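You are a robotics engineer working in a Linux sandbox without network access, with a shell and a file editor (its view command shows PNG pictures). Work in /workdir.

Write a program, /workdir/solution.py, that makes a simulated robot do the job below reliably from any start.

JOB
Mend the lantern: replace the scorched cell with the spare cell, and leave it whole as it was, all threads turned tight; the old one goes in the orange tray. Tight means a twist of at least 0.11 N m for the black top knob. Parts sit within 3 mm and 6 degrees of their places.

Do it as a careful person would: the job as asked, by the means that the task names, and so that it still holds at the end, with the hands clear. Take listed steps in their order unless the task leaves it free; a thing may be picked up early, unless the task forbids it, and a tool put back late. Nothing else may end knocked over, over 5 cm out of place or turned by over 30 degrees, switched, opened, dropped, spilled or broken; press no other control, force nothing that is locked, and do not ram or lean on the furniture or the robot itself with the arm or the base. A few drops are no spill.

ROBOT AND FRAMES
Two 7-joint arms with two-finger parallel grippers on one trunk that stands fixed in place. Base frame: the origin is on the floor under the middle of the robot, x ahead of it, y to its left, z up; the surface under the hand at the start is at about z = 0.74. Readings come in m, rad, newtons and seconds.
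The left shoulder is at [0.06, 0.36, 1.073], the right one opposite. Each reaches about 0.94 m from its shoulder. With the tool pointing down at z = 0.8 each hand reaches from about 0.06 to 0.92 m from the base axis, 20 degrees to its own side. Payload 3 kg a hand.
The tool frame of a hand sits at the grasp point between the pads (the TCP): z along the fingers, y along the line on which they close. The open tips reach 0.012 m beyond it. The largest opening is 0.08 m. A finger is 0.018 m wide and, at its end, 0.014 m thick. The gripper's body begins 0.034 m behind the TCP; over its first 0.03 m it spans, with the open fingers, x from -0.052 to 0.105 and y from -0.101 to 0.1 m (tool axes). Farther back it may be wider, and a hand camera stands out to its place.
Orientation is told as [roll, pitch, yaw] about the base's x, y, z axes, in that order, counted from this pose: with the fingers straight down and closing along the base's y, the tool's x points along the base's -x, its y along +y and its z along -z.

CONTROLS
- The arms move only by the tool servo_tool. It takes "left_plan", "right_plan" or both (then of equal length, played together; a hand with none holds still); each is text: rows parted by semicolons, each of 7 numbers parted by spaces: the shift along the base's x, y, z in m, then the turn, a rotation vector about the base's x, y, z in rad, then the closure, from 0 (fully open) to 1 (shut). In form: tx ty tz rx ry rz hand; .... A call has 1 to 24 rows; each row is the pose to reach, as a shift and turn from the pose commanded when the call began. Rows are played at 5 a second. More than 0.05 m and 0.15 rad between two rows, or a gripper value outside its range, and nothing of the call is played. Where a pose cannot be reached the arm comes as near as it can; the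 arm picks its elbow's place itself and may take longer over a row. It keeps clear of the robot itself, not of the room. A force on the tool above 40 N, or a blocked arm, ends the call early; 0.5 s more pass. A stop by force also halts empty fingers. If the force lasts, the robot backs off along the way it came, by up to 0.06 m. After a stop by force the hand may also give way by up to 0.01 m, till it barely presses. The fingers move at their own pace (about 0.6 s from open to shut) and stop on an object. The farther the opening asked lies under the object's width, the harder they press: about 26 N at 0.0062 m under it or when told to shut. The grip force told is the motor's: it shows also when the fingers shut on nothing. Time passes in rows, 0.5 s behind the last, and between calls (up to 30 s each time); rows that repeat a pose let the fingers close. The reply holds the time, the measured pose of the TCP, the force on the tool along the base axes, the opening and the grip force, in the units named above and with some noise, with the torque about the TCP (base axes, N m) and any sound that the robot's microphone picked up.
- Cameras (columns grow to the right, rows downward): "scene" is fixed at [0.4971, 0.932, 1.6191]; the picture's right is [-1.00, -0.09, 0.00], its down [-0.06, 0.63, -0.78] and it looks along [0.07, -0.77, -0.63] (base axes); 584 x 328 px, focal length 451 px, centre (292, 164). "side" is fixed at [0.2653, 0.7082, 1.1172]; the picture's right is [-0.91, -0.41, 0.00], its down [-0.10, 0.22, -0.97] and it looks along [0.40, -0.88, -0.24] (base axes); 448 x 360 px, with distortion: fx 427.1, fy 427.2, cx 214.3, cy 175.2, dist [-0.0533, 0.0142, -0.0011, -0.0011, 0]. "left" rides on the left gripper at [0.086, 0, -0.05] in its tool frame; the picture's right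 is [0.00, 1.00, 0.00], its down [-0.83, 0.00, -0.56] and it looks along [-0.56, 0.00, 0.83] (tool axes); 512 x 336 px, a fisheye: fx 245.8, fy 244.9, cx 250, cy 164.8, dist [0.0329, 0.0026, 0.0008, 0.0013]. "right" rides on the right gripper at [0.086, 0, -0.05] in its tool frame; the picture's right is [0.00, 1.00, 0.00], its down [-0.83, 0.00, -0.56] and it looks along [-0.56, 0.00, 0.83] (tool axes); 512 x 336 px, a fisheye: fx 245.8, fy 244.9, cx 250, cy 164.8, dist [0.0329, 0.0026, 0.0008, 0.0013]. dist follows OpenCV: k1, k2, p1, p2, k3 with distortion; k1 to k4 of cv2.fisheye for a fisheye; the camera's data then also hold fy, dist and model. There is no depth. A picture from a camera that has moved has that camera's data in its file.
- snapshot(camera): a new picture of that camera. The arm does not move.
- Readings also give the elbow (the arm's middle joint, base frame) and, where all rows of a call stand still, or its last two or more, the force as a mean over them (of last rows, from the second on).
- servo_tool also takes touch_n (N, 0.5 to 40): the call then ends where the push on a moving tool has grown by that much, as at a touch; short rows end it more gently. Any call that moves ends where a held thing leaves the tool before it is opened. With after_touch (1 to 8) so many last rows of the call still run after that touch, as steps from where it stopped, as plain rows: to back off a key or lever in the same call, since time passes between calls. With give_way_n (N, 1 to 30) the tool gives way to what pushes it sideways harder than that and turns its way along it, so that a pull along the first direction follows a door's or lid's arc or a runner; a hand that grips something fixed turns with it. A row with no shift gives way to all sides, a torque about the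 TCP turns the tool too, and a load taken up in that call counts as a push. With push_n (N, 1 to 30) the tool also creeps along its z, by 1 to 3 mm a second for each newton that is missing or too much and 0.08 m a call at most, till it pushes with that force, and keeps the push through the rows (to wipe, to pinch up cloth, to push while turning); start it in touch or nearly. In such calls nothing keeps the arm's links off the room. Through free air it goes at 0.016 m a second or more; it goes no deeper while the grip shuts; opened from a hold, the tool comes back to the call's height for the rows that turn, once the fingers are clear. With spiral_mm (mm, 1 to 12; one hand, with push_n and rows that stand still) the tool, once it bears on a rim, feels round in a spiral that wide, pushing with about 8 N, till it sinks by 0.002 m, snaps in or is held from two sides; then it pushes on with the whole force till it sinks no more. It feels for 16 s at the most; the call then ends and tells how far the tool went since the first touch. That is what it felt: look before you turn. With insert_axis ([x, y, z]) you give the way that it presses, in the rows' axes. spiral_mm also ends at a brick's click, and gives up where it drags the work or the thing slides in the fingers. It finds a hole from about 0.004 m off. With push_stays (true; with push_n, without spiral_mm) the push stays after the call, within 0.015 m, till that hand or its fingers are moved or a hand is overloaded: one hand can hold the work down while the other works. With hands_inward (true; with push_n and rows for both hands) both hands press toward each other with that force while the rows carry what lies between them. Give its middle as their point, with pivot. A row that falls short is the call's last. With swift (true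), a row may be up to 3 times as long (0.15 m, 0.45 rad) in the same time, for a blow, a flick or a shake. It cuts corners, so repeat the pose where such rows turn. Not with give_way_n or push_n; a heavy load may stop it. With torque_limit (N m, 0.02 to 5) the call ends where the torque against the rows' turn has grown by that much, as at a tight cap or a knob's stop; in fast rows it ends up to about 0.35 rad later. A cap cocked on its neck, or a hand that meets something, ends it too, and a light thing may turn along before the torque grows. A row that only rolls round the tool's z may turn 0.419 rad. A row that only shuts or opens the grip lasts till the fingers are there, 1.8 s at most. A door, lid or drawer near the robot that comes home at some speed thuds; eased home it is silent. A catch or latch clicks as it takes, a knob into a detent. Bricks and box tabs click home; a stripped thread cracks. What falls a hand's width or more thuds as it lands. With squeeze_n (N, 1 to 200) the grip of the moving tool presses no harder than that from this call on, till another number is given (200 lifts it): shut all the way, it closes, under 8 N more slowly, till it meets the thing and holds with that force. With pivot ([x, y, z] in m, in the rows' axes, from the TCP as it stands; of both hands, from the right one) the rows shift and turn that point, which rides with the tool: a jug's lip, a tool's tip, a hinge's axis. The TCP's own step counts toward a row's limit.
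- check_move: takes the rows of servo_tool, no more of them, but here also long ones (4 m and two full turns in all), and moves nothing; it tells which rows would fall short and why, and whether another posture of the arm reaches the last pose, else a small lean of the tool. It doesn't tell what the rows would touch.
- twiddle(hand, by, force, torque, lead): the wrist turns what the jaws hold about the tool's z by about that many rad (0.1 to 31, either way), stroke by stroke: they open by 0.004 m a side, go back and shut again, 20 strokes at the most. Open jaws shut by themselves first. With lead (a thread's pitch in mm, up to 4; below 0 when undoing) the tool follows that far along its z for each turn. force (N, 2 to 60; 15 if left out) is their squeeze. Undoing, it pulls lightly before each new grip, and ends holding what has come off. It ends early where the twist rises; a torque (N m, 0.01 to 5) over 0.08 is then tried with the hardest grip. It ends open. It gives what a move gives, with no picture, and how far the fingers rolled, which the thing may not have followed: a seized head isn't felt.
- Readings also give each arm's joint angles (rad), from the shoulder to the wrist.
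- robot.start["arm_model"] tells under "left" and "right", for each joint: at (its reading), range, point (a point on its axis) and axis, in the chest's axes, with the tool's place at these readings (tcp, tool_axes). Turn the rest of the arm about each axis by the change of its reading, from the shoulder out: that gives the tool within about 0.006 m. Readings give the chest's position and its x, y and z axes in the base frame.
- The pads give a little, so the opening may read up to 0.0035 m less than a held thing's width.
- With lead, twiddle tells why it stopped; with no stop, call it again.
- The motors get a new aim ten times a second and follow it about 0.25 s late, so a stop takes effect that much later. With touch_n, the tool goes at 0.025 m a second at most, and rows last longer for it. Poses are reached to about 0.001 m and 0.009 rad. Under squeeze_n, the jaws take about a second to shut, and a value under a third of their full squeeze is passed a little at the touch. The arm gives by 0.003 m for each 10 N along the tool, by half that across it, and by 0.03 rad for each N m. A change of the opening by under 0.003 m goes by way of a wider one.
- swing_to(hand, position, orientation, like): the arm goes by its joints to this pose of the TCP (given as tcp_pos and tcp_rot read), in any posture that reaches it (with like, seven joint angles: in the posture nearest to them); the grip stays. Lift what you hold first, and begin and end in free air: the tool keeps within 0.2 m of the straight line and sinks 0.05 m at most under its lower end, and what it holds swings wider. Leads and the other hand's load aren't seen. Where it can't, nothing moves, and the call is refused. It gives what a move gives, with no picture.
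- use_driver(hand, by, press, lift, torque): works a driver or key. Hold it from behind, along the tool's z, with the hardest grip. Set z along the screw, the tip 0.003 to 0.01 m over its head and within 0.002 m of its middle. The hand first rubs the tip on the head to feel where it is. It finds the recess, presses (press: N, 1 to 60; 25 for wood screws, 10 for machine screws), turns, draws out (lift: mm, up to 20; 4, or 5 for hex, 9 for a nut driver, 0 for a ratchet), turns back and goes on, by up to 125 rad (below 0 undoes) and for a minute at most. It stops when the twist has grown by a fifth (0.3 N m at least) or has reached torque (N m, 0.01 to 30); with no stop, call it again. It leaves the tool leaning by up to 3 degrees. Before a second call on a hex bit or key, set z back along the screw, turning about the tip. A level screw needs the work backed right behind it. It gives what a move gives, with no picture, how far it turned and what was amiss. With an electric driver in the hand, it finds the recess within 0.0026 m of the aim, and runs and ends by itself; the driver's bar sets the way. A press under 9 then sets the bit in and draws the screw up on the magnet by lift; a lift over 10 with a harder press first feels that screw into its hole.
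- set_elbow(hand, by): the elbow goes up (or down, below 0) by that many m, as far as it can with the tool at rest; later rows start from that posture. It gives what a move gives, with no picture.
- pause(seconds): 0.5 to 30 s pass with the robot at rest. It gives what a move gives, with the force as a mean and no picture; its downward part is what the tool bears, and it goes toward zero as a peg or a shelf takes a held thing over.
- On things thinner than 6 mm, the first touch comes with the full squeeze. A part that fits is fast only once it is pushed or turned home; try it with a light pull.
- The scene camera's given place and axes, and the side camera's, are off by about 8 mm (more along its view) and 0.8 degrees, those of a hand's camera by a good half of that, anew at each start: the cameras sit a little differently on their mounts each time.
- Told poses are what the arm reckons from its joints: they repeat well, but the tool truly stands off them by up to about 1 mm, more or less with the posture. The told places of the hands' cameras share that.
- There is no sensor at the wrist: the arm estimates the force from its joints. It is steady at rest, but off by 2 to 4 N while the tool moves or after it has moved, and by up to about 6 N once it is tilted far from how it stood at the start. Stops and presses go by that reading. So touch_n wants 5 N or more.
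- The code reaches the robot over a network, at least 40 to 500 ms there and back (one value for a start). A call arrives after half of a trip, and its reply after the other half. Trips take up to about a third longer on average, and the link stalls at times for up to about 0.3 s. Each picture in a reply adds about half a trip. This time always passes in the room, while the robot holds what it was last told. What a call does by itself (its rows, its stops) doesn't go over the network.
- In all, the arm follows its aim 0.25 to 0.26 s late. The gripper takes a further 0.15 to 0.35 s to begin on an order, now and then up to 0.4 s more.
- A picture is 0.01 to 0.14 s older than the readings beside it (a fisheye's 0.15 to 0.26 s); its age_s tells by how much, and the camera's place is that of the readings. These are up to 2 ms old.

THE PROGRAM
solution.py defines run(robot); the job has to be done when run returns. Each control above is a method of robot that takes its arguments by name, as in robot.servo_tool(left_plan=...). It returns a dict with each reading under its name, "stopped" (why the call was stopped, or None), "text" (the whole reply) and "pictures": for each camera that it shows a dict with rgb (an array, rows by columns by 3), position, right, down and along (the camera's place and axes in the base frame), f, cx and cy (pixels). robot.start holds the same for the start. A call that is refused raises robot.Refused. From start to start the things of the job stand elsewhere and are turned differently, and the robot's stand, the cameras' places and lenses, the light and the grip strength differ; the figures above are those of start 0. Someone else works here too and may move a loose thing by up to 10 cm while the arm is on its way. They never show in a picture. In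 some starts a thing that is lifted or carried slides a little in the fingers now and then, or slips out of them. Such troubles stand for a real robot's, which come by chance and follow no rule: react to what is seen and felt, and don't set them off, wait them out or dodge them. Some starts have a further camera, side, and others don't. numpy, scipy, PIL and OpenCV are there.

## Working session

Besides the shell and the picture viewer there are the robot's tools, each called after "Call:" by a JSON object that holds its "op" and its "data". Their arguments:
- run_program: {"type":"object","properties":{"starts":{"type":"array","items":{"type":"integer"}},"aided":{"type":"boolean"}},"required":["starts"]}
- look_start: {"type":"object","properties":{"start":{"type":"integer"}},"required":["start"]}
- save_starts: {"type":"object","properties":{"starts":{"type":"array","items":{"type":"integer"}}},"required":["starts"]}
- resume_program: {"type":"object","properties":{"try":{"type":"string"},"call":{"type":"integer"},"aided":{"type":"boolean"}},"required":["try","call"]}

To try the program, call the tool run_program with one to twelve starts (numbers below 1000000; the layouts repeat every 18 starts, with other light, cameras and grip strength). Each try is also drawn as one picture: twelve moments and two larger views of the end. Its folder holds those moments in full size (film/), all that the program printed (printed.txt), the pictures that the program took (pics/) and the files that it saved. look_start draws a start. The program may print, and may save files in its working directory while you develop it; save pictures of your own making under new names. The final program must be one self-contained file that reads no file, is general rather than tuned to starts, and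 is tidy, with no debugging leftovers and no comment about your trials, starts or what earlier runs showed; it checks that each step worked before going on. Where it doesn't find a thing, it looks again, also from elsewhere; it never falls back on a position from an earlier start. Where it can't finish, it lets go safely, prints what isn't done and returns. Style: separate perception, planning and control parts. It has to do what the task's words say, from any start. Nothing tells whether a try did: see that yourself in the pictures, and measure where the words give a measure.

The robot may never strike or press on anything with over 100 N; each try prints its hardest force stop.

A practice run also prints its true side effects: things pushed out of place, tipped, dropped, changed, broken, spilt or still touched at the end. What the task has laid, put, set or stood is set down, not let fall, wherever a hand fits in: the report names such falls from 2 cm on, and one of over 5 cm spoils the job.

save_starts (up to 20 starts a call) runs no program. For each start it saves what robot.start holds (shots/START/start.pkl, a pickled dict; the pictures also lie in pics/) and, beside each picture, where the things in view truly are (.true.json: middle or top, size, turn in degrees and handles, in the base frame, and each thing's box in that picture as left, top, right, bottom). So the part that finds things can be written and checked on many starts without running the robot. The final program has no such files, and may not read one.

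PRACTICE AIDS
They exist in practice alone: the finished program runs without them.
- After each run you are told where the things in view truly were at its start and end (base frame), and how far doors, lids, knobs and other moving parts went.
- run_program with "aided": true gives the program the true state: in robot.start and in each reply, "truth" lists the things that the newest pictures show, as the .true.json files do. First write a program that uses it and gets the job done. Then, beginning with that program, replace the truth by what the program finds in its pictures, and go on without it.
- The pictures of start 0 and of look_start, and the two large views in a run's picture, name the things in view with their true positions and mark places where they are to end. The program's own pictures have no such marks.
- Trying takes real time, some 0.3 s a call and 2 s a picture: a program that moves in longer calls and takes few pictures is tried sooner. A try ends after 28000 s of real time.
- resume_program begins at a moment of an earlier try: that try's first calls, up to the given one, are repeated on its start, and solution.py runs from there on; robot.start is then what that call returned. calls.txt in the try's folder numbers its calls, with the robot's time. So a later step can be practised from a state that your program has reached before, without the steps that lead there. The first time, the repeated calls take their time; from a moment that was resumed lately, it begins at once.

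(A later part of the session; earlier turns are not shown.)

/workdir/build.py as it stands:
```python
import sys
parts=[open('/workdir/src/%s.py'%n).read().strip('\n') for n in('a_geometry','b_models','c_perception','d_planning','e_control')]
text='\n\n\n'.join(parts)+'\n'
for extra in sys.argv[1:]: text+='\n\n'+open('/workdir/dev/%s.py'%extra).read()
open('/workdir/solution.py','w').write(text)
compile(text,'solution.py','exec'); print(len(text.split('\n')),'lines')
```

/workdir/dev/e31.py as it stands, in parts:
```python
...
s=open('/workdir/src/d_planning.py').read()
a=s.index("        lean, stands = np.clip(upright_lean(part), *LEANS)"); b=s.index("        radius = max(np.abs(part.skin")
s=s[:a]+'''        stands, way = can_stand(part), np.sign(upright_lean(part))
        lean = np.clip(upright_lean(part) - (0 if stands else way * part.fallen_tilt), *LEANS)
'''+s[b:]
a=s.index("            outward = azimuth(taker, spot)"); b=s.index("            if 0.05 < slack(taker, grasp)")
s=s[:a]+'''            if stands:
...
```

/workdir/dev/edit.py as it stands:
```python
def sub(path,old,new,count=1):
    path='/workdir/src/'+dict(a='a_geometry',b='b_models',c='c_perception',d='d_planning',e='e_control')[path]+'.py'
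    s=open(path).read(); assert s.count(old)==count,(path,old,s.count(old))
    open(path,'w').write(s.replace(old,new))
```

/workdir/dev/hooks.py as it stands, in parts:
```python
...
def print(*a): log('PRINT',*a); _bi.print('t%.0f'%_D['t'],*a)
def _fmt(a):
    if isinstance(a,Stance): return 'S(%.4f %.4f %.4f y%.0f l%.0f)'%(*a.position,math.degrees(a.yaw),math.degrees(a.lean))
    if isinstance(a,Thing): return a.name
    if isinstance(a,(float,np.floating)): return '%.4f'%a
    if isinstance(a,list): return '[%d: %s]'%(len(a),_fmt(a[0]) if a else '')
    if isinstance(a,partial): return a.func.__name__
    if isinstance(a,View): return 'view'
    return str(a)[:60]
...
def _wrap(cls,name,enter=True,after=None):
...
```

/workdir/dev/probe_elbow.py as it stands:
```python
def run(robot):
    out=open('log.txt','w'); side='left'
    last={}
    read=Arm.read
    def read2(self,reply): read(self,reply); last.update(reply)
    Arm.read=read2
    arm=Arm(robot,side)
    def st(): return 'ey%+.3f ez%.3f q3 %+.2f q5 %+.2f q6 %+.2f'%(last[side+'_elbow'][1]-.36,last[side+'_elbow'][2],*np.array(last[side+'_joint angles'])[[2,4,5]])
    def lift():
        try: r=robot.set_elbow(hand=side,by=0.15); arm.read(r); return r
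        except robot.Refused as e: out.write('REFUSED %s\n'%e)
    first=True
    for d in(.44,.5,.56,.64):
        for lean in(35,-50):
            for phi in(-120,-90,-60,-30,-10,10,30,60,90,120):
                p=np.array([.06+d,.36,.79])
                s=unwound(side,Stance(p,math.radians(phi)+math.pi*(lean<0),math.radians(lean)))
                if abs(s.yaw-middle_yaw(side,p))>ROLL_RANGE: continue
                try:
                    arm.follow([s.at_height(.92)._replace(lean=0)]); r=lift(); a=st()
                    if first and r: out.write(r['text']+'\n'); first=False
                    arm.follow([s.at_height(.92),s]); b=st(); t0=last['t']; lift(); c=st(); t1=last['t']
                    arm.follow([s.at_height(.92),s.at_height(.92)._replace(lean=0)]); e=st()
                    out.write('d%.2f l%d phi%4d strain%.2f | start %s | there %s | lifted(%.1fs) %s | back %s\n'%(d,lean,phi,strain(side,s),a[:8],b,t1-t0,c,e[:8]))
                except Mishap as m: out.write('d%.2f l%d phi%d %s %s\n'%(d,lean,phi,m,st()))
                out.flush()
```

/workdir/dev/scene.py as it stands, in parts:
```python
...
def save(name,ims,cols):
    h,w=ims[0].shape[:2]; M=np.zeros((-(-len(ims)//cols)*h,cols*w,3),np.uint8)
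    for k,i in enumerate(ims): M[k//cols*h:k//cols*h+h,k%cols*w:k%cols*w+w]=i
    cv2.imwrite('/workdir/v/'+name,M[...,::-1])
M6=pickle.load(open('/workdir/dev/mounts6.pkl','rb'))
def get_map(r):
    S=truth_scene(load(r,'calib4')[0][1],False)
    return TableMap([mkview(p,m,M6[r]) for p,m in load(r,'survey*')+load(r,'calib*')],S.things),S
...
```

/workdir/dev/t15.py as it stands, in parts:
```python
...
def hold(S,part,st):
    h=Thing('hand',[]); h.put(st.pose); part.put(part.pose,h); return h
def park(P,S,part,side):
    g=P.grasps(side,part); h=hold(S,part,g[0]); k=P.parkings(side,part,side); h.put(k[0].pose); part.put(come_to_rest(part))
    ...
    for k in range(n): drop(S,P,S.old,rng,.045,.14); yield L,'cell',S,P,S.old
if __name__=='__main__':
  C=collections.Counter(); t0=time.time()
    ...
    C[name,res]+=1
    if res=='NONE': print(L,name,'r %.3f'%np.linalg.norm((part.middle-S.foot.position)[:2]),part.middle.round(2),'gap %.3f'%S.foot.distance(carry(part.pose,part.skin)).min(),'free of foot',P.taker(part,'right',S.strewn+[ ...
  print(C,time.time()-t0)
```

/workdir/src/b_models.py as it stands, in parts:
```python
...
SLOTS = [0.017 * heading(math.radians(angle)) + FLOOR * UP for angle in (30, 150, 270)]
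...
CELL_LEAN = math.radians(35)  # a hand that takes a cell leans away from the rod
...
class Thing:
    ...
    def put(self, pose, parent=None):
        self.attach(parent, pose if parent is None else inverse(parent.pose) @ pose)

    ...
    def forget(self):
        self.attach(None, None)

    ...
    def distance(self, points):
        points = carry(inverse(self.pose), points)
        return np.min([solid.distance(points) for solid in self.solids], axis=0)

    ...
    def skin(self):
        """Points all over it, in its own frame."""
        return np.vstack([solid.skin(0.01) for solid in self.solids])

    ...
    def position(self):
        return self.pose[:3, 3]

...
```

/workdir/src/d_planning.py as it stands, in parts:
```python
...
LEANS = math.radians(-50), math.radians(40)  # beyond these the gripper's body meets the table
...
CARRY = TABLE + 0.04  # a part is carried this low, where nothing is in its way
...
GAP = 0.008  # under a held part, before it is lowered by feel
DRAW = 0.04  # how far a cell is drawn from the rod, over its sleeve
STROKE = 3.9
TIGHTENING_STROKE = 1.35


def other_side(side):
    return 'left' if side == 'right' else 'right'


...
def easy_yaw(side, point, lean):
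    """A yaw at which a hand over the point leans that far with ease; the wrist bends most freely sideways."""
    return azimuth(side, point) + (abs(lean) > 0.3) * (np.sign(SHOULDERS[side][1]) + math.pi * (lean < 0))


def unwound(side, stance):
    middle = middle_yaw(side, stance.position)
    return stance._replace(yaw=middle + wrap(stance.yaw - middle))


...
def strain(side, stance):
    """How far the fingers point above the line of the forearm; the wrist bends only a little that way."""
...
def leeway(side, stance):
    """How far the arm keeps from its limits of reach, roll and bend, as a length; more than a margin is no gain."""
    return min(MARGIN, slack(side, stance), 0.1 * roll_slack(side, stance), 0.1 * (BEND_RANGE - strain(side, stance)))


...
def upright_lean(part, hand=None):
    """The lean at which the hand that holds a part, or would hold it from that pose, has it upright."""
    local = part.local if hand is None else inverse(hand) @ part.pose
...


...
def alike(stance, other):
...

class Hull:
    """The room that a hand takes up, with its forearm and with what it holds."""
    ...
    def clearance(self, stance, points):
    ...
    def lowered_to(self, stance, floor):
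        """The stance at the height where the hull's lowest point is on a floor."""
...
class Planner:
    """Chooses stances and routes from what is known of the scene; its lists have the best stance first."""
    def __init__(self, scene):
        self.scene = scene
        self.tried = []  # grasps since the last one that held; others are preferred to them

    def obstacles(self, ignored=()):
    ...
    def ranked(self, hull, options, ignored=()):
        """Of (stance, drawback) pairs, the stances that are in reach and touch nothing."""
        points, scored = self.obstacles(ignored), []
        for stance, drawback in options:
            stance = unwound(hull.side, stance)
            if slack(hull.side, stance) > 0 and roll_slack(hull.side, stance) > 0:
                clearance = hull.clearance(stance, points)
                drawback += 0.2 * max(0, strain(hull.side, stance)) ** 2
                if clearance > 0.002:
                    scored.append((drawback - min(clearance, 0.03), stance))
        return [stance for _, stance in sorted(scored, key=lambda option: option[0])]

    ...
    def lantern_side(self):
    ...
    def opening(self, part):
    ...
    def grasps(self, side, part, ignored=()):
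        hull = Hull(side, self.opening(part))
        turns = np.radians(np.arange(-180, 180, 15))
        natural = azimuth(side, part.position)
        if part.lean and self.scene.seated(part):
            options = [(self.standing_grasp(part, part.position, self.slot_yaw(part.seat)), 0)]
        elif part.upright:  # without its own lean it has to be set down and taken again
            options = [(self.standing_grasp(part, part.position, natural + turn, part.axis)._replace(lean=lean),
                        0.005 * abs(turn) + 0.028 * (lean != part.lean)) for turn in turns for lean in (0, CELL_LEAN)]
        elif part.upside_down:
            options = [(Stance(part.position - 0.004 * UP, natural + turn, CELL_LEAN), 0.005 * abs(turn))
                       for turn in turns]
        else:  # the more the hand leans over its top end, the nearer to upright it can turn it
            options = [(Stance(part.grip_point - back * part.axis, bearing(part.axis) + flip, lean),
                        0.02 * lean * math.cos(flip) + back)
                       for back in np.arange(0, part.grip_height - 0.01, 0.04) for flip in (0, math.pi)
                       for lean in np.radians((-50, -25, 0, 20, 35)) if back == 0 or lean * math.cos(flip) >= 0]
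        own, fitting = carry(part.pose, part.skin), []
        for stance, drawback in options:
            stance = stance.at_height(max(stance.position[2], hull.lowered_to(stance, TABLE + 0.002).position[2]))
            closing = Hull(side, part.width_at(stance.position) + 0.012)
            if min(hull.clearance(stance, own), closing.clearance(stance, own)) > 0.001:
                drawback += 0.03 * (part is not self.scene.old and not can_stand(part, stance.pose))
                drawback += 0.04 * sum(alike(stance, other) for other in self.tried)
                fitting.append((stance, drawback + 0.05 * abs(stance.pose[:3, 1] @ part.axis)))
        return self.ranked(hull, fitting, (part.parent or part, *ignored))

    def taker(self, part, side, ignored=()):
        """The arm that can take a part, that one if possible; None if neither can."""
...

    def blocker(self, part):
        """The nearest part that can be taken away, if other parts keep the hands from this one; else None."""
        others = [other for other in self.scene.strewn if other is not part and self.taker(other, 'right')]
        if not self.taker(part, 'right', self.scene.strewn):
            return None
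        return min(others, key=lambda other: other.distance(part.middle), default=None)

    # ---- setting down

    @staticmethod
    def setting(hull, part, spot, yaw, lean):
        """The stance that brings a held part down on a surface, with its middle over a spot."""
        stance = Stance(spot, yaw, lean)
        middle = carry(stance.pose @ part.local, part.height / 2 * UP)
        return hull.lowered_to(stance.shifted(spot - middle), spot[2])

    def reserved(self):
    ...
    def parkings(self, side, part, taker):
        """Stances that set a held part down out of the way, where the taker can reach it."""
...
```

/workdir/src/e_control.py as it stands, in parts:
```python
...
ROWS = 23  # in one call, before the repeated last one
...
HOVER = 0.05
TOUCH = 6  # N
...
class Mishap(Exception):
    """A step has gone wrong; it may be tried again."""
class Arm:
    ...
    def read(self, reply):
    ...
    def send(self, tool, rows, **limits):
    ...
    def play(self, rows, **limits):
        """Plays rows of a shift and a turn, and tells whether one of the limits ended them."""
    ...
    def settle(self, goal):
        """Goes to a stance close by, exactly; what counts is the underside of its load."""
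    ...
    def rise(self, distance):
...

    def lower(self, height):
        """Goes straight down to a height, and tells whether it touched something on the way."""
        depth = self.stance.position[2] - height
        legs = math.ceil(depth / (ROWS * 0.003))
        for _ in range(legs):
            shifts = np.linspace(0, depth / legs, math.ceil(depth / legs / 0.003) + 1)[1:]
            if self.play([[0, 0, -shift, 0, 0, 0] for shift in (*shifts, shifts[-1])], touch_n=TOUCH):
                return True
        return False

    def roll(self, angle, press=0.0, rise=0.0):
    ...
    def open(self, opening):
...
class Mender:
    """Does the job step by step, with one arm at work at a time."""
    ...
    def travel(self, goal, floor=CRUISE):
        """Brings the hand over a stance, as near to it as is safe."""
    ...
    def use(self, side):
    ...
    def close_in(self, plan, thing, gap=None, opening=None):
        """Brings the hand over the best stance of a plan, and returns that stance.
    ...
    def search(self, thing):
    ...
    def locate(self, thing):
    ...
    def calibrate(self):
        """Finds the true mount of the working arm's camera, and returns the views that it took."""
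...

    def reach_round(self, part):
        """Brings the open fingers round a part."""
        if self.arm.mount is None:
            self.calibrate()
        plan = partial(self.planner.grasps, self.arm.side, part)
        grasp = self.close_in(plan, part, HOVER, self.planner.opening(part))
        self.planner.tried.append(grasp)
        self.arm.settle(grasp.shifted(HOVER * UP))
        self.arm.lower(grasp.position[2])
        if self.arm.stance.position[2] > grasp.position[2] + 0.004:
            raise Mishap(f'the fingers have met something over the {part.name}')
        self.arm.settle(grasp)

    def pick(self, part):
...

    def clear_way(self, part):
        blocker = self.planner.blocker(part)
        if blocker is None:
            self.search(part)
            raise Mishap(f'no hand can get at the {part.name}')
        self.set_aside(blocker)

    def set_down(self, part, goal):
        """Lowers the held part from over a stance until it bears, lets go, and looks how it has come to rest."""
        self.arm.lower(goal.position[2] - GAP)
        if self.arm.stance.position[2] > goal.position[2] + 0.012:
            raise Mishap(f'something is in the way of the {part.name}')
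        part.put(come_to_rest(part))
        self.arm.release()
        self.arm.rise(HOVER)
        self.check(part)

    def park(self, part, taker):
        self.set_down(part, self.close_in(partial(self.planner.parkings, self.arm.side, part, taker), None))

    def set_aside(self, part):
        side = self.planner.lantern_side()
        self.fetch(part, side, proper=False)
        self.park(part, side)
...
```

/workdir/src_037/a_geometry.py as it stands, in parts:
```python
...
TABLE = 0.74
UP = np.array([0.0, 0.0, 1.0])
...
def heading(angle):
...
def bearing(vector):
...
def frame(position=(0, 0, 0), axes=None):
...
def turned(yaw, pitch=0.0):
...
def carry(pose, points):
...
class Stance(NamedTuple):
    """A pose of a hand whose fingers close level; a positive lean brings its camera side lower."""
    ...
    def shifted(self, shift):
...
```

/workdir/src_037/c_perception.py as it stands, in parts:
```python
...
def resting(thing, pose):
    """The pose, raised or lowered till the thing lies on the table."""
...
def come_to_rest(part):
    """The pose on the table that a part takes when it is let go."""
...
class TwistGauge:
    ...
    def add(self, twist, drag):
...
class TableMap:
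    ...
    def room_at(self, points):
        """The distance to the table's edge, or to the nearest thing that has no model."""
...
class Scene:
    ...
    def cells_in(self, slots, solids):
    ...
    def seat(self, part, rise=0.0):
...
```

```bash
cd /workdir/dev; cat > t30.py <<'EOF'
# Monte Carlo: dropped parts in all rests; is the descent free, and how many regrasps are needed?
from t15 import *
def descent(P,part,side,g):
    h=Hull(side,P.opening(part)); own=carry(part.pose,np.vstack([s.skin(.003) for s in part.solids]))
    return min(h.clearance(g.shifted(d*UP),own) for d in np.arange(0,.06,.004))
def fetch(P,S,part,side='right'):
    out=[]
    for n in range(6):
        t=P.taker(part,side)
        if t is None: return out+['BLOCKER' if P.blocker(part) else 'NOTAKER']
        g=P.grasps(t,part)[0]; stood=part.upright
        if descent(P,part,t,g)<.001: return out+['%.0f'%math.degrees(g.lean),'DESCENT']
        h=hold(S,part,g)
        out.append('%s%.0f'%(t[0],math.degrees(g.lean)))
        if stood and abs(upright_lean(part)-part.lean)<.08 and t==side: return out
        k=P.parkings(t,part,side)
        if not k: return out+['NOPARK']
        h.put(k[0].pose); part.put(come_to_rest(part))
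    return out+['LOOP']
def drop2(S,P,part,rng,rmin,rmax,tilt):
    for _ in range(500):
        part.forget(); pts=P.obstacles()
        c=S.foot.position+rng.uniform(rmin,rmax)*heading(rng.uniform(math.pi/2-.4,3*math.pi/2+.4))
        ax=turned(rng.uniform(0,6.3),tilt)
        part.put(resting(part,frame(c-ax[:,2]*part.height/2,ax)))
        own=carry(part.pose,part.skin)
        if part.distance(pts).min()>.001 and S.foot.distance(own).min()>.001: return
if __name__=='__main__':
  C=collections.defaultdict(collections.Counter); rng=np.random.default_rng(int(sys.argv[1])); done=set()
  for r in RUNS:
    L=int(r.split('start')[1])%18
    if L in done or r not in M6: continue
    done.add(L); mp,S=get_map(r); S.map=mp; P=Planner(S); side=P.lantern_side()
    for p in(S.knob,S.hood,S.deck): park(P,S,p,side)
    S.cells=S.cells_in(SLOTS[:2],good_cell_solids); S.old.seat=S.spare.seat=SLOTS[2]; S.old.put(frame(S.tray.position),S.tray)
    for part,rmin in((S.spare,.045),(S.deck,.05),(S.hood,.07),(S.knob,.045)):
        for name,tilt in(('up',0),('down',math.pi),('lying',part.fallen_tilt)):
            drop2(S,P,part,rng,rmin,.14,tilt); gap=S.foot.distance(carry(part.pose,part.skin)).min(); o=fetch(P,S,part)
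            C[part.name,name][o[-1] if o[-1].isupper() else len(o)]+=1
            if o[-1].isupper(): print(L,part.name,name,o,'gap %.3f'%gap,flush=True)
        S.seat(part)
  for k,v in C.items(): print(k,dict(v))
EOF
export OMP_NUM_THREADS=1; (timeout 560 python t30.py 1 > /tmp/a1.txt 2>&1 &  timeout 560 python t30.py 2 > /tmp/a2.txt 2>&1; wait); cat /tmp/a1.txt /tmp/a2.txt
```

```text
0 lamp deck down ['BLOCKER'] gap 0.029
0 lamp deck lying ['NOTAKER'] gap 0.009
9 lamp deck up ['NOTAKER'] gap 0.008
9 lamp deck down ['BLOCKER'] gap 0.051
9 lamp deck lying ['NOTAKER'] gap 0.004
9 knob down ['NOTAKER'] gap 0.055
9 knob lying ['NOTAKER'] gap 0.005
1 lamp deck lying ['NOTAKER'] gap 0.020
1 knob down ['NOTAKER'] gap 0.039
10 spare cell lying ['NOTAKER'] gap 0.011
10 lamp deck down ['BLOCKER'] gap 0.043
10 lamp deck lying ['NOTAKER'] gap 0.019
11 lamp deck down ['NOTAKER'] gap 0.005
11 knob lying ['NOTAKER'] gap 0.002
12 lamp deck down ['NOTAKER'] gap 0.006
12 lamp deck lying ['NOTAKER'] gap 0.001
12 knob down ['NOTAKER'] gap 0.003
13 lamp deck lying ['NOTAKER'] gap 0.048
13 knob down ['NOTAKER'] gap 0.025
13 knob lying ['NOTAKER'] gap 0.016
14 lamp deck lying ['NOTAKER'] gap 0.019
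14 hood lying ['BLOCKER'] gap 0.028
14 knob lying ['NOTAKER'] gap 0.028
2 spare cell lying ['BLOCKER'] gap 0.069
2 lamp deck lying ['NOTAKER'] gap 0.026
3 spare cell lying ['BLOCKER'] gap 0.025
4 spare cell lying ['NOTAKER'] gap 0.065
4 lamp deck down ['NOTAKER'] gap 0.001
4 lamp deck lying ['NOTAKER'] gap 0.038
6 lamp deck lying ['NOTAKER'] gap 0.011
8 spare cell lying ['NOTAKER'] gap 0.067
8 lamp deck lying ['NOTAKER'] gap 0.011
15 lamp deck lying ['NOTAKER'] gap 0.012
15 knob lying ['NOTAKER'] gap 0.027
16 lamp deck lying ['NOTAKER'] gap 0.019
17 spare cell lying ['NOTAKER'] gap 0.009
17 lamp deck lying ['NOTAKER'] gap 0.012
17 knob lying ['NOTAKER'] gap 0.014
5 lamp deck down ['BLOCKER'] gap 0.030
5 lamp deck lying ['NOTAKER'] gap 0.037
5 knob lying ['NOTAKER'] gap 0.062
('spare cell', 'up') {1: 17, 2: 1}
('spare cell', 'down') {3: 18}
('spare cell', 'lying') {3: 11, 2: 1, 'NOTAKER': 4, 'BLOCKER': 2}
('lamp deck', 'up') {1: 15, 'NOTAKER': 1, 2: 2}
('lamp deck', 'down') {'BLOCKER': 4, 3: 11, 'NOTAKER': 3}
('lamp deck', 'lying') {'NOTAKER': 15, 3: 2, 2: 1}
('hood', 'up') {1: 18}
('hood', 'down') {3: 18}
('hood', 'lying') {3: 12, 2: 5, 'BLOCKER': 1}
('knob', 'up') {1: 11, 2: 7}
('knob', 'down') {3: 14, 'NOTAKER': 4}
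('knob', 'lying') {3: 4, 'NOTAKER': 7, 2: 7}
9 lamp deck lying ['NOTAKER'] gap 0.044
9 knob down ['NOTAKER'] gap 0.038
1 spare cell lying ['NOTAKER'] gap 0.015
1 lamp deck lying ['NOTAKER'] gap 0.042
1 knob down ['NOTAKER'] gap 0.029
10 lamp deck down ['BLOCKER'] gap 0.021
10 lamp deck lying ['BLOCKER'] gap 0.023
11 lamp deck lying ['NOTAKER'] gap 0.007
12 knob lying ['NOTAKER'] gap 0.031
13 spare cell lying ['NOTAKER'] gap 0.004
13 lamp deck lying ['NOTAKER'] gap 0.013
14 knob lying ['NOTAKER'] gap 0.004
4 lamp deck down ['BLOCKER'] gap 0.027
4 lamp deck lying ['NOTAKER'] gap 0.007
4 knob up ['NOTAKER'] gap 0.005
6 lamp deck lying ['NOTAKER'] gap 0.047
6 knob lying ['NOTAKER'] gap 0.039
7 lamp deck lying ['NOTAKER'] gap 0.023
8 lamp deck lying ['NOTAKER'] gap 0.056
8 knob up ['NOTAKER'] gap 0.006
8 knob lying ['NOTAKER'] gap 0.022
15 lamp deck lying ['NOTAKER'] gap 0.028
15 knob lying ['NOTAKER'] gap 0.008
16 spare cell lying ['NOTAKER'] gap 0.023
16 lamp deck up ['BLOCKER'] gap 0.067
16 lamp deck down ['BLOCKER'] gap 0.013
16 lamp deck lying ['BLOCKER'] gap 0.020
16 knob down ['NOTAKER'] gap 0.014
16 knob lying ['NOTAKER'] gap 0.029
17 lamp deck lying ['NOTAKER'] gap 0.016
17 knob down ['NOTAKER'] gap 0.025
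5 lamp deck lying ['NOTAKER'] gap 0.032
('spare cell', 'up') {1: 18}
('spare cell', 'down') {3: 18}
('spare cell', 'lying') {3: 13, 'NOTAKER': 3, 2: 2}
('lamp deck', 'up') {1: 14, 2: 3, 'BLOCKER': 1}
('lamp deck', 'down') {3: 15, 'BLOCKER': 3}
('lamp deck', 'lying') {3: 3, 'NOTAKER': 11, 'BLOCKER': 2, 2: 2}
('hood', 'up') {1: 17, 2: 1}
('hood', 'down') {3: 18}
('hood', 'lying') {2: 6, 3: 12}
('knob', 'up') {2: 5, 1: 11, 'NOTAKER': 2}
('knob', 'down') {3: 14, 'NOTAKER': 4}
('knob', 'lying') {3: 8, 2: 4, 'NOTAKER': 6}
```

```bash
cd /workdir/dev; cat > e37.py <<'EOF'
from edit import sub
sub('d', '''DRAW = 0.04  # how far a cell is drawn from the rod, over its sleeve
''', '''DRAW = 0.04  # how far a cell is drawn from the rod, over its sleeve
PUSH = 0.08  # how far the fingers go when they push a part
FORK = 0.008  # their opening meanwhile
''')
sub('d', '''            options = [(Stance(part.grip_point - back * part.axis, bearing(part.axis) + flip, lean),
                        0.02 * lean * math.cos(flip) + back)
                       for back in np.arange(0, part.grip_height - 0.01, 0.04) for flip in (0, math.pi)
''', '''            length = part.grip_height - min(0.011, part.solids[0].high / 2)
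            options = [(Stance(part.grip_point - back * part.axis, bearing(part.axis) + flip, lean),
                        0.02 * lean * math.cos(flip) + back)
                       for back in np.linspace(0, length, 1 + round(length / 0.04)) for flip in (0, math.pi)
''')
sub('d', '''    # ---- setting down
''', '''    def pushes(self, side, part):
        """Stances beside a loose part from which the fingers can push it, through its middle, into the open."""
        hull, points, own, options = Hull(side, FORK), self.obstacles([part]), carry(part.pose, part.skin), []
        for way in np.radians(np.arange(0, 360, 20)) if part.parent is None else ():
            shifts = np.outer(np.linspace(0, PUSH, 5), heading(way))
            gaps, end = [part.distance(points - shift).min() for shift in shifts], part.middle + shifts[-1]
            if min(gaps) < min(gaps[0] - 0.002, GAP) or self.scene.map.room_at(end) < 0.03:
                continue
            room = min(gaps[-1], 0.06) + min(np.linalg.norm(end - self.scene.foot.position), 0.18)
            behind = part.middle + (min((own - part.middle) @ heading(way)) - 0.022) * heading(way)
            for turn, lean in itertools.product(np.radians(np.arange(0, 360, 45)), (-CELL_LEAN, 0, CELL_LEAN)):
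                stance = hull.lowered_to(Stance(behind, way + turn, lean), own[:, 2].min() + 0.003)
                if hull.clearance(stance, own) > 0.002 and all(
                        hull.clearance(stance.shifted(shift), points) > 0.002 for shift in shifts):
                    options.append((stance, 0.01 * abs(math.sin(turn)) + 0.01 * abs(lean) - room))
        return self.ranked(hull, options, [part])

    # ---- setting down
''')
sub('e', '''    def lower(self, height):
        """Goes straight down to a height, and tells whether it touched something on the way."""
        depth = self.stance.position[2] - height
        legs = math.ceil(depth / (ROWS * 0.003))
        for _ in range(legs):
            shifts = np.linspace(0, depth / legs, math.ceil(depth / legs / 0.003) + 1)[1:]
            if self.play([[0, 0, -shift, 0, 0, 0] for shift in (*shifts, shifts[-1])], touch_n=TOUCH):
                return True
        return False
''', '''    def creep(self, direction, distance):
        """Goes slowly along a line, and tells whether it touched something on the way."""
        legs = math.ceil(distance / (ROWS * 0.003))
        for _ in range(legs):
            shifts = np.linspace(0, distance / legs, math.ceil(distance / legs / 0.003) + 1)[1:]
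            if self.play([[*(shift * direction), 0, 0, 0] for shift in (*shifts, shifts[-1])], touch_n=TOUCH):
                return True
        return False

    def lower(self, height):
        return self.creep(-UP, self.stance.position[2] - height)
''')
sub('e', '''    def reach_round(self, part):
        """Brings the open fingers round a part."""
        if self.arm.mount is None:
            self.calibrate()
        plan = partial(self.planner.grasps, self.arm.side, part)
        grasp = self.close_in(plan, part, HOVER, self.planner.opening(part))
        self.planner.tried.append(grasp)
        self.arm.settle(grasp.shifted(HOVER * UP))
        self.arm.lower(grasp.position[2])
        if self.arm.stance.position[2] > grasp.position[2] + 0.004:
            raise Mishap(f'the fingers have met something over the {part.name}')
        self.arm.settle(grasp)
''', '''    def come_down(self, plan, part, opening):
        """Brings the empty hand down at a part, into the best stance of a plan."""
        if self.arm.mount is None:
            self.calibrate()
        goal = self.close_in(partial(plan, self.arm.side, part), part, HOVER, opening)
        self.planner.tried.append(goal)
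        self.arm.settle(goal.shifted(HOVER * UP))
        self.arm.lower(goal.position[2])
        if self.arm.stance.position[2] > goal.position[2] + 0.004:
            raise Mishap(f'the fingers have met something over the {part.name}')
        self.arm.settle(goal)

    def reach_round(self, part):
        self.come_down(self.planner.grasps, part, self.planner.opening(part))
''')
sub('e', '''    def clear_way(self, part):
        blocker = self.planner.blocker(part)
        if blocker is None:
            self.search(part)
            raise Mishap(f'no hand can get at the {part.name}')
        self.set_aside(blocker)
''', '''    def clear_way(self, part):
        """Takes away what keeps the hands from a part, or else pushes the part into the open."""
        blocker = self.planner.blocker(part)
        if blocker:
            return self.set_aside(blocker)
        for side in (self.arm.side, other_side(self.arm.side)):
            if self.planner.pushes(side, part):
                self.use(side)
                return self.push(part)
        self.search(part)
        raise Mishap(f'no hand can get at the {part.name}')

    def push(self, part):
        arm = self.arm
        self.come_down(self.planner.pushes, part, FORK)
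        start = arm.stance.position
        direction = heading(bearing(part.middle - start))
        arm.creep(direction, PUSH)
        arm.creep(-direction, GAP)
        part.put(frame((arm.stance.position - start) * (1, 1, 0)) @ part.pose)
        arm.rise(HOVER)
        self.search(part)
''')
sub('d', '''                drawback += 0.04 * sum(alike(stance, other) for other in self.tried)
''', '')
sub('d', '''                drawback += 0.2 * max(0, strain(hull.side, stance)) ** 2
''', '''                drawback += 0.2 * max(0, strain(hull.side, stance)) ** 2
                drawback += 0.04 * sum(alike(stance, other) for other in self.tried)
''')
sub('d', "# grasps since the last one that held; others are preferred to them", "# stances since the last grasp that held; others are preferred to them")
EOF
python e37.py; cd ..; python build.py; cd dev
python - <<'EOF'
s=open('t30.py').read()
s=s.replace("""    for n in range(6):
        t=P.taker(part,side)
        if t is None: return out+['BLOCKER' if P.blocker(part) else 'NOTAKER']
""","""    for n in range(9):
        t=P.taker(part,side)
        if t is None:
            if P.blocker(part): return out+['BLOCKER']
            t0=time.time(); p=P.pushes('right',part) or P.pushes('left',part)
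            if not p: return out+['NOTAKER']
            part.put(frame(.07*heading(bearing(part.middle-p[0].position)))@part.pose); out.append('push%.1fs'%(time.time()-t0)); continue
""").replace("if o[-1].isupper(): print","if o[-1].isupper() or 'push' in str(o): print")
open('t30.py','w').write(s)
EOF
export OMP_NUM_THREADS=1; (timeout 560 python t30.py 1 > /tmp/a1.txt 2>&1 &  timeout 560 python t30.py 2 > /tmp/a2.txt 2>&1; wait); cat /tmp/a1.txt /tmp/a2.txt
```

```text
2056 lines
0 lamp deck down ['BLOCKER'] gap 0.029
9 lamp deck up ['NOTAKER'] gap 0.008
9 lamp deck down ['BLOCKER'] gap 0.051
9 lamp deck lying ['push0.1s', 'r-25', 'r-50', 'r0'] gap 0.004
9 knob down ['NOTAKER'] gap 0.055
9 knob lying ['NOTAKER'] gap 0.005
1 knob down ['NOTAKER'] gap 0.039
10 spare cell lying ['push0.2s', 'r0', 'r-50', 'r35'] gap 0.011
10 lamp deck down ['BLOCKER'] gap 0.043
11 lamp deck down ['NOTAKER'] gap 0.005
11 knob lying ['NOTAKER'] gap 0.002
12 lamp deck down ['NOTAKER'] gap 0.006
12 lamp deck lying ['NOTAKER'] gap 0.001
12 knob down ['NOTAKER'] gap 0.003
13 knob down ['NOTAKER'] gap 0.025
13 knob lying ['NOTAKER'] gap 0.016
14 hood lying ['BLOCKER'] gap 0.028
14 knob lying ['push0.2s', 'r-50', 'r0'] gap 0.028
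2 spare cell lying ['BLOCKER'] gap 0.069
3 spare cell lying ['BLOCKER'] gap 0.025
4 spare cell lying ['push0.3s', 'r35', 'r35'] gap 0.065
4 lamp deck down ['NOTAKER'] gap 0.001
6 lamp deck lying ['NOTAKER'] gap 0.011
8 spare cell lying ['NOTAKER'] gap 0.067
8 lamp deck lying ['NOTAKER'] gap 0.011
15 knob lying ['push0.1s', 'push0.2s', 'r20', 'r0'] gap 0.027
16 lamp deck lying ['NOTAKER'] gap 0.019
17 spare cell lying ['NOTAKER'] gap 0.009
17 knob lying ['NOTAKER'] gap 0.014
5 lamp deck down ['BLOCKER'] gap 0.030
5 knob lying ['push0.3s', 'r-50', 'r0'] gap 0.062
('spare cell', 'up') {1: 17, 2: 1}
('spare cell', 'down') {3: 18}
('spare cell', 'lying') {3: 12, 2: 1, 4: 1, 'BLOCKER': 2, 'NOTAKER': 2}
('lamp deck', 'up') {1: 15, 'NOTAKER': 1, 2: 2}
('lamp deck', 'down') {'BLOCKER': 4, 3: 11, 'NOTAKER': 3}
('lamp deck', 'lying') {3: 12, 4: 1, 'NOTAKER': 4, 2: 1}
('hood', 'up') {1: 18}
('hood', 'down') {3: 18}
('hood', 'lying') {3: 12, 2: 5, 'BLOCKER': 1}
('knob', 'up') {1: 11, 2: 7}
('knob', 'down') {3: 14, 'NOTAKER': 4}
('knob', 'lying') {3: 6, 'NOTAKER': 4, 2: 7, 4: 1}
9 lamp deck lying ['push0.2s', 'r-25', 'r-50', 'r0'] gap 0.044
9 knob down ['NOTAKER'] gap 0.038
1 spare cell lying ['NOTAKER'] gap 0.015
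1 lamp deck lying ['NOTAKER'] gap 0.042
1 hood lying ['BLOCKER'] gap 0.020
1 knob down ['NOTAKER'] gap 0.029
10 lamp deck down ['BLOCKER'] gap 0.021
10 lamp deck lying ['BLOCKER'] gap 0.023
12 knob lying ['push0.2s', 'r35', 'r0'] gap 0.031
13 spare cell lying ['push0.2s', 'r35', 'r35'] gap 0.004
13 lamp deck lying ['NOTAKER'] gap 0.013
14 knob lying ['NOTAKER'] gap 0.004
4 lamp deck down ['BLOCKER'] gap 0.027
4 lamp deck lying ['BLOCKER'] gap 0.007
4 knob up ['NOTAKER'] gap 0.005
6 knob lying ['NOTAKER'] gap 0.039
8 lamp deck lying ['NOTAKER'] gap 0.056
8 knob up ['NOTAKER'] gap 0.006
8 knob lying ['NOTAKER'] gap 0.022
15 knob lying ['NOTAKER'] gap 0.008
16 spare cell lying ['push0.2s', 'r0', 'r-50', 'r35'] gap 0.023
16 lamp deck up ['BLOCKER'] gap 0.067
16 lamp deck down ['BLOCKER'] gap 0.013
16 lamp deck lying ['BLOCKER'] gap 0.020
16 knob down ['NOTAKER'] gap 0.014
16 knob lying ['push0.2s', 'r-50', 'r0'] gap 0.029
17 lamp deck lying ['push0.2s', 'NOTAKER'] gap 0.016
17 knob down ['NOTAKER'] gap 0.025
5 lamp deck lying ['NOTAKER'] gap 0.032
('spare cell', 'up') {1: 18}
('spare cell', 'down') {3: 18}
('spare cell', 'lying') {3: 14, 'NOTAKER': 1, 2: 2, 4: 1}
('lamp deck', 'up') {1: 14, 2: 3, 'BLOCKER': 1}
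('lamp deck', 'down') {3: 15, 'BLOCKER': 3}
('lamp deck', 'lying') {3: 7, 4: 1, 'NOTAKER': 5, 'BLOCKER': 3, 2: 2}
('hood', 'up') {1: 17, 2: 1}
('hood', 'down') {3: 18}
('hood', 'lying') {2: 6, 3: 11, 'BLOCKER': 1}
('knob', 'up') {2: 5, 1: 11, 'NOTAKER': 2}
('knob', 'down') {3: 14, 'NOTAKER': 4}
('knob', 'lying') {3: 10, 2: 4, 'NOTAKER': 4}
```

```bash
cd /workdir/dev; cat > t31.py <<'EOF'
# draw the cases in which no hand can get at a part
from t30 import *
import matplotlib; 
EOF
python -c "import matplotlib" 2>&1; cat > t31.py <<'EOF'
from t30 import *
def draw(S,P,part,tag):
    im=np.full((300,300,3),255,np.uint8); c=part.middle
    px=lambda p:np.round(np.column_stack([150-(p[:,1]-c[1])*700,150-(p[:,0]-c[0])*700])).astype(int)
    pts=P.obstacles([part])
    for p,z in zip(px(pts),pts[:,2]): cv2.circle(im,tuple(map(int,p)),1,(int(min(255,(z-TABLE)*2000)),100,200-int(min(200,(z-TABLE)*2000))),-1)
    for p in px(carry(part.pose,part.skin)): cv2.circle(im,tuple(map(int,p)),1,(0,0,0),-1)
    cv2.putText(im,tag,(2,12),0,.4,(0,0,0),1); im[0]=0; im[:,0]=0; return im
def why(P,side,part):
    hull, points, own = Hull(side, FORK), P.obstacles([part]), carry(part.pose, part.skin); C=collections.Counter()
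    for way in np.radians(np.arange(0, 360, 20)):
        shifts = np.outer(np.linspace(0, PUSH, 5), heading(way))
        gaps, end = [part.distance(points - shift).min() for shift in shifts], part.middle + shifts[-1]
        if min(gaps) < min(gaps[0] - 0.002, GAP): C['path']+=1; continue
        if P.scene.map.room_at(end) < 0.03: C['room']+=1; continue
        behind = part.middle + (min((own - part.middle) @ heading(way)) - 0.022) * heading(way)
        for turn, lean in itertools.product(np.radians(np.arange(0, 360, 45)), (-CELL_LEAN, 0, CELL_LEAN)):
            st = hull.lowered_to(Stance(behind, way + turn, lean), own[:, 2].min() + 0.003)
            C['own' if hull.clearance(st,own)<=.002 else 'start' if hull.clearance(st,points)<=.002 else 'sweep' if any(hull.clearance(st.shifted(s),points)<=.002 for s in shifts) else 'reach']+=1
    return dict(C)
ims=[]; rng=np.random.default_rng(int(sys.argv[1])); done=set(); n=0
for r in RUNS:
    L=int(r.split('start')[1])%18
    if L in done or r not in M6: continue
    done.add(L); mp,S=get_map(r); S.map=mp; P=Planner(S); side=P.lantern_side()
    for p in(S.knob,S.hood,S.deck): park(P,S,p,side)
    S.cells=S.cells_in(SLOTS[:2],good_cell_solids); S.old.seat=S.spare.seat=SLOTS[2]; S.old.put(frame(S.tray.position),S.tray)
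    for part,rmin in((S.spare,.045),(S.deck,.05),(S.hood,.07),(S.knob,.045)):
        for name,tilt in(('up',0),('down',math.pi),('lying',part.fallen_tilt)):
            drop2(S,P,part,rng,rmin,.14,tilt); n+=1
            if not P.taker(part,'right') and not P.blocker(part) and not(P.pushes('right',part) or P.pushes('left',part)):
                print(L,part.name,name,why(P,'right',part)); ims.append(draw(S,P,part,'%d %s %s'%(L,part.name,name)))
        S.seat(part)
print(len(ims),'of',n)
if ims: save('notaker.png',ims[:20],5)
EOF
OMP_NUM_THREADS=1 python t31.py 1
```

```text
Traceback (most recent call last):
  File "<string>", line 1, in <module>
    import matplotlib
ModuleNotFoundError: No module named 'matplotlib'
9 lamp deck up {'path': 16, 'own': 12, 'start': 36}
9 knob down {'start': 133, 'sweep': 6, 'reach': 5, 'path': 11, 'room': 1}
9 knob lying {'path': 10, 'own': 112, 'start': 80}
1 knob down {'start': 203, 'sweep': 13, 'room': 5, 'path': 4}
11 lamp deck down {'path': 10, 'own': 128, 'start': 64}
11 knob lying {'path': 7, 'own': 140, 'start': 122, 'sweep': 2}
12 lamp deck down {'path': 9, 'own': 144, 'start': 72}
12 lamp deck lying {'own': 151, 'start': 63, 'path': 9, 'sweep': 2}
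12 knob down {'path': 10, 'start': 192}
13 knob down {'start': 165, 'path': 11, 'sweep': 3}
13 knob lying {'path': 7, 'start': 109, 'own': 152, 'sweep': 3}
4 lamp deck down {'own': 192, 'start': 89, 'sweep': 7, 'room': 6}
6 lamp deck lying {'own': 84, 'start': 33, 'sweep': 3, 'path': 13}
8 spare cell lying {'start': 215, 'sweep': 43, 'own': 54, 'room': 2, 'path': 3}
8 lamp deck lying {'path': 18}
16 lamp deck lying {'path': 9, 'own': 132, 'start': 55, 'room': 1, 'sweep': 5}
17 spare cell lying {'path': 10, 'start': 156, 'own': 32, 'sweep': 4}
17 knob lying {'own': 107, 'start': 84, 'sweep': 1, 'path': 8, 'room': 2}
18 of 216
```

View /workdir/v/notaker.png

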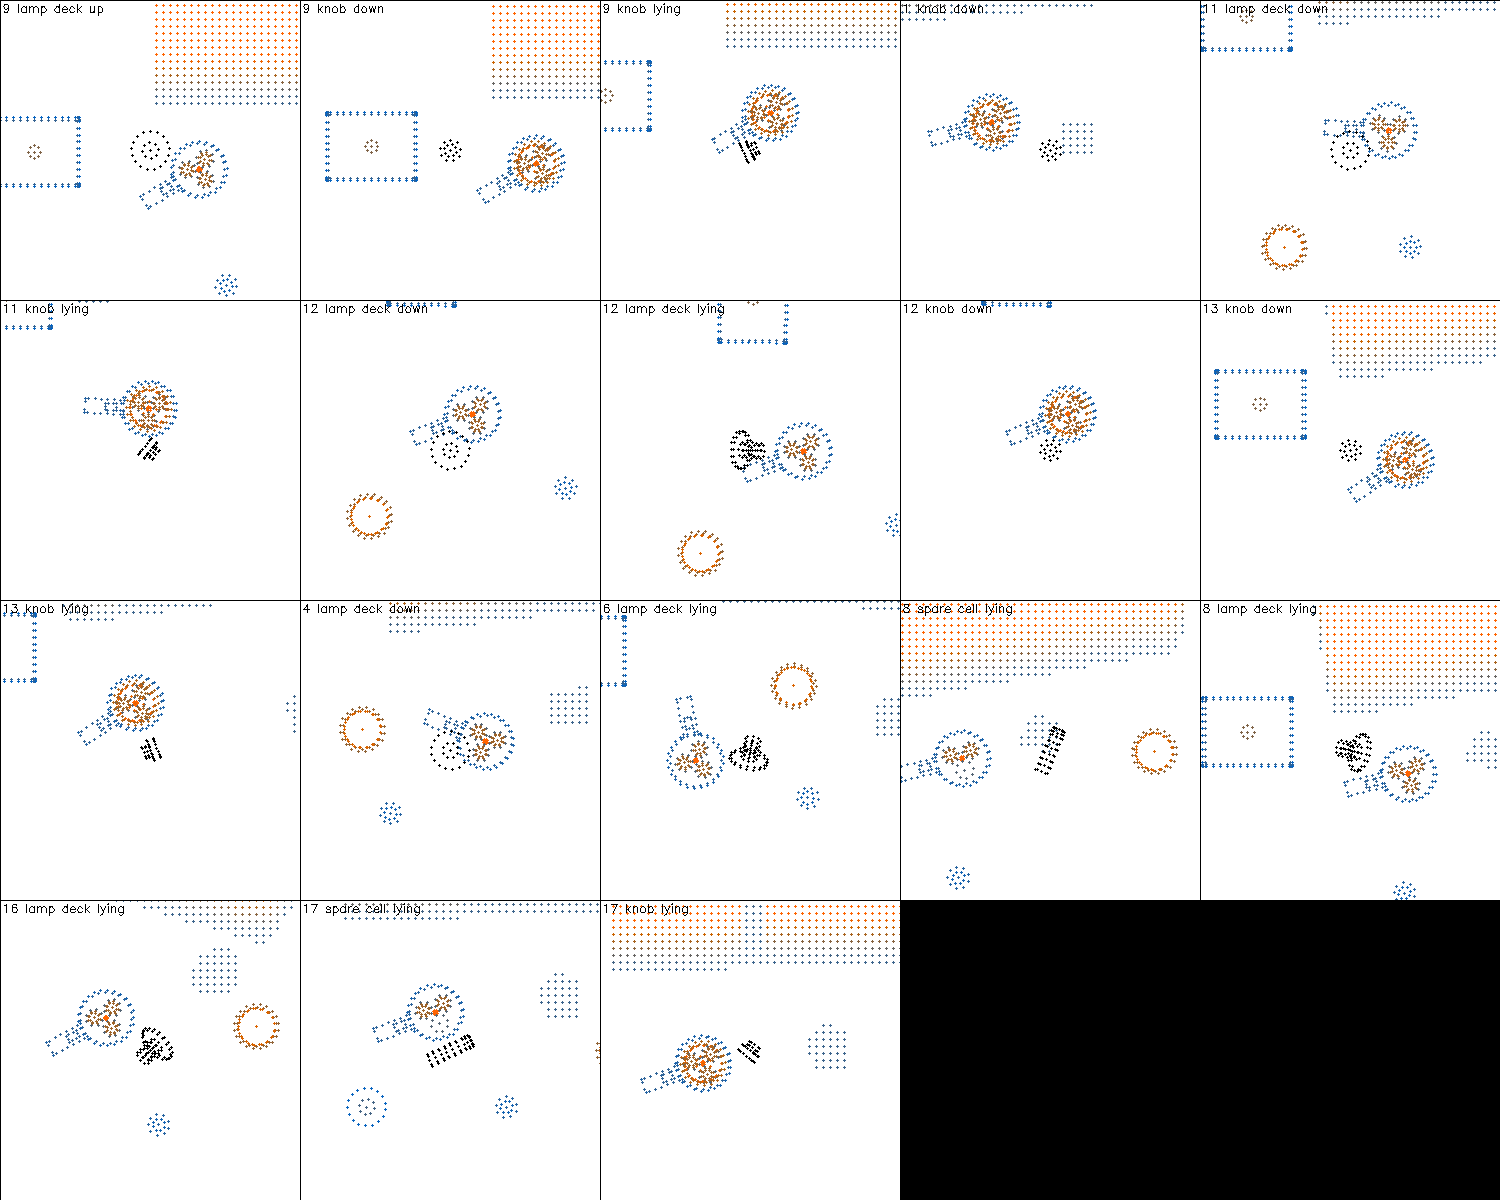

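```bash
cd /workdir/dev; cat > e38.py <<'EOF'
from edit import sub
sub('d', '''            options = [(Stance(part.position - 0.004 * UP, natural + turn, CELL_LEAN), 0.005 * abs(turn))
                       for turn in turns]
''', '''            options = [(Stance(part.position - 0.004 * UP, natural + turn, lean),
                        0.005 * abs(turn) + 0.028 * (lean == 0)) for turn in turns for lean in (0, CELL_LEAN, LEANS[0])]
''')
sub('d', '''            behind = part.middle + (min((own - part.middle) @ heading(way)) - 0.022) * heading(way)
            for turn, lean in itertools.product(np.radians(np.arange(0, 360, 45)), (-CELL_LEAN, 0, CELL_LEAN)):
                stance = hull.lowered_to(Stance(behind, way + turn, lean), own[:, 2].min() + 0.003)
                if hull.clearance(stance, own) > 0.002 and all(
                        hull.clearance(stance.shifted(shift), points) > 0.002 for shift in shifts):
                    options.append((stance, 0.01 * abs(math.sin(turn)) + 0.01 * abs(lean) - room))
''', '''            for turn, lean in itertools.product(np.radians(np.arange(0, 360, 30)), (LEANS[0], 0, CELL_LEAN)):
                stance = hull.lowered_to(Stance(part.middle, way + turn, lean), own[:, 2].min() + 0.003)
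                while hull.clearance(stance, own) < 0.003:
                    stance = stance.shifted(-0.004 * heading(way))
                run_up = (part.middle - stance.position) @ heading(way)
                if run_up < 0.06 and all(hull.clearance(stance.shifted(shift), points) > 0.002 for shift in shifts):
                    options.append((stance, 0.01 * abs(math.sin(turn)) + 0.01 * abs(lean) + run_up - room))
''')
EOF
python e38.py; cd ..; python build.py; cd dev; sed -i 's/print(L,part.name,name,why(P,.right.,part)); //' t31.py; export OMP_NUM_THREADS=1;  (timeout 560 python t31.py 1 > /tmp/a1.txt 2>&1 &  timeout 560 python t30.py 2 > /tmp/a2.txt 2>&1; wait); cat /tmp/a1.txt /tmp/a2.txt
```

```text
2057 lines
11 of 216
9 lamp deck lying ['push1.3s', 'r-25', 'r-50', 'r0'] gap 0.044
9 knob down ['NOTAKER'] gap 0.038
1 spare cell lying ['NOTAKER'] gap 0.015
1 lamp deck lying ['NOTAKER'] gap 0.042
1 hood lying ['BLOCKER'] gap 0.020
1 knob down ['NOTAKER'] gap 0.029
10 lamp deck lying ['BLOCKER'] gap 0.023
12 knob lying ['push1.3s', 'r35', 'r0'] gap 0.031
13 spare cell lying ['push1.0s', 'r35', 'r35'] gap 0.004
13 lamp deck lying ['NOTAKER'] gap 0.013
14 knob lying ['NOTAKER'] gap 0.004
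4 lamp deck down ['BLOCKER'] gap 0.027
4 lamp deck lying ['BLOCKER'] gap 0.007
4 knob up ['NOTAKER'] gap 0.005
6 knob lying ['push1.2s', 'r20', 'r-50', 'r0'] gap 0.039
8 lamp deck lying ['NOTAKER'] gap 0.056
8 knob up ['NOTAKER'] gap 0.006
8 knob lying ['push1.1s', 'r20', 'r0'] gap 0.022
15 knob lying ['push1.2s', 'r-50', 'r0'] gap 0.008
16 spare cell lying ['push1.1s', 'r0', 'r-50', 'r35'] gap 0.023
16 lamp deck up ['BLOCKER'] gap 0.067
16 lamp deck lying ['BLOCKER'] gap 0.020
16 knob down ['NOTAKER'] gap 0.014
16 knob lying ['push1.1s', 'r35', 'r35', 'r0'] gap 0.029
17 lamp deck lying ['push1.6s', 'r35', 'r0'] gap 0.016
17 knob down ['NOTAKER'] gap 0.025
5 lamp deck lying ['NOTAKER'] gap 0.032
('spare cell', 'up') {1: 18}
('spare cell', 'down') {3: 18}
('spare cell', 'lying') {3: 14, 'NOTAKER': 1, 2: 2, 4: 1}
('lamp deck', 'up') {1: 14, 2: 3, 'BLOCKER': 1}
('lamp deck', 'down') {3: 17, 'BLOCKER': 1}
('lamp deck', 'lying') {3: 8, 4: 1, 'NOTAKER': 4, 'BLOCKER': 3, 2: 2}
('hood', 'up') {1: 17, 2: 1}
('hood', 'down') {3: 18}
('hood', 'lying') {2: 6, 3: 11, 'BLOCKER': 1}
('knob', 'up') {2: 5, 1: 11, 'NOTAKER': 2}
('knob', 'down') {3: 14, 'NOTAKER': 4}
('knob', 'lying') {3: 11, 2: 4, 'NOTAKER': 1, 4: 2}
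```

```bash
cd /workdir; cat > dev/drop3.py <<'EOF'
# ---------------- forced tumbling drops of the small parts (development only) ----------------
_R={}
_init3=Mender.__init__
_SEED=3
_DROPS={'knob':2,'lamp deck':2,'spare cell':1}
def _init4(self,robot):
    _init3(self,robot)
    _R['rng']=np.random.default_rng(int(abs(robot.start['left_tcp_pos'][0]*1e4+robot.start['right_tcp_pos'][1]*1e7))+_SEED)
    _R['left']=dict(_DROPS); _R['force']=None
Mender.__init__=_init4
_pick=Mender.pick
def _pick2(self,part):
    rng=_R['rng']; arm=self.arm; foot=self.scene.foot
    r=_pick(self,part)
    if _R['left'].get(part.name,0) and abs(upright_lean(part)-part.lean)<.1:
        _R['left'][part.name]-=1
        for _ in range(60):
            spot=foot.position+rng.uniform(.07,.15)*heading(rng.uniform(1.2,5.1))
            lean=part.lean-rng.uniform(.75,1.0)
            st=unwound(arm.side,Stance(spot,easy_yaw(arm.side,spot,lean)+rng.uniform(-1,1),lean))
            st=arm.hull.lowered_to(st,TABLE+rng.uniform(.02,.07))
            if leeway(arm.side,st)>.01 and arm.hull.clearance(st,self.planner.obstacles())>.016: break
        else: return r
        self.travel(st,CARRY)
        log('DROP',part.name,_fmt(arm.stance))
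        arm.closure=max(0,1-(arm.width+.012)/.08)
        arm.read(arm.send(arm.robot.servo_tool,[np.zeros(6)]*4))
        arm.read(arm.send(arm.robot.servo_tool,[[0,0,.02,0,0,0],[0,0,.04,0,0,0]]))
        arm.closure=1
        arm.read(arm.send(arm.robot.servo_tool,[np.zeros(6)]))
        _R['force']=part if rng.random()<.4 else None
        arm.play([np.zeros(6)])
    return r
Mender.pick=_pick2
_fetch=Mender.fetch
def _fetch2(self,part,side,proper):
    self.locate(part)
    if _R['force'] is part and not part.upright:
        _R['force']=None
        if self.planner.pushes(self.arm.side,part): log('FORCED PUSH'); self.push(part)
    return _fetch(self,part,side,proper)
Mender.fetch=_fetch2
_wrap(Mender,'push'); _wrap(Arm,'creep',False,lambda a:_fmt(a.stance))
EOF
python build.py hooks drop3; cat dev/brief.py
```

```text
2195 lines
import sys,re
for d in sys.argv[1:]:
    print('==',d); L=open(d+'/log.txt').read().split('\n'); w=[]; mode=''
    for l in L:
        m=re.search(r'watch_lantern -> (\S+) undone(\S+) Tz(\S+) F\[.*?, .*?, (.*?)\]',l)
        if m:
            y=re.search(r'y(\S+)/(\S+) cpu',l)
            w.append('%.2f%s'%(float(m[1]),'(u%s T%s %s)'%(m[2],m[3],re.search(r'rel(\S+)',l)[1]) if mode=='t' else '')); last=y and y[2]
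            continue
        if re.search(r'look p|grip |fit_held True|lower |approach|check .*-> True|  ! stopped in row \d+ \(\w+ hand\): the force on the tool changed| pick | insert | park ',l): continue
        if w: print('     ',' '.join(w),'yaw',last); w=[]
        if 'tighten' in l: mode='t'
        if 'straighten' in l: mode=''
        print(l[:210])
```

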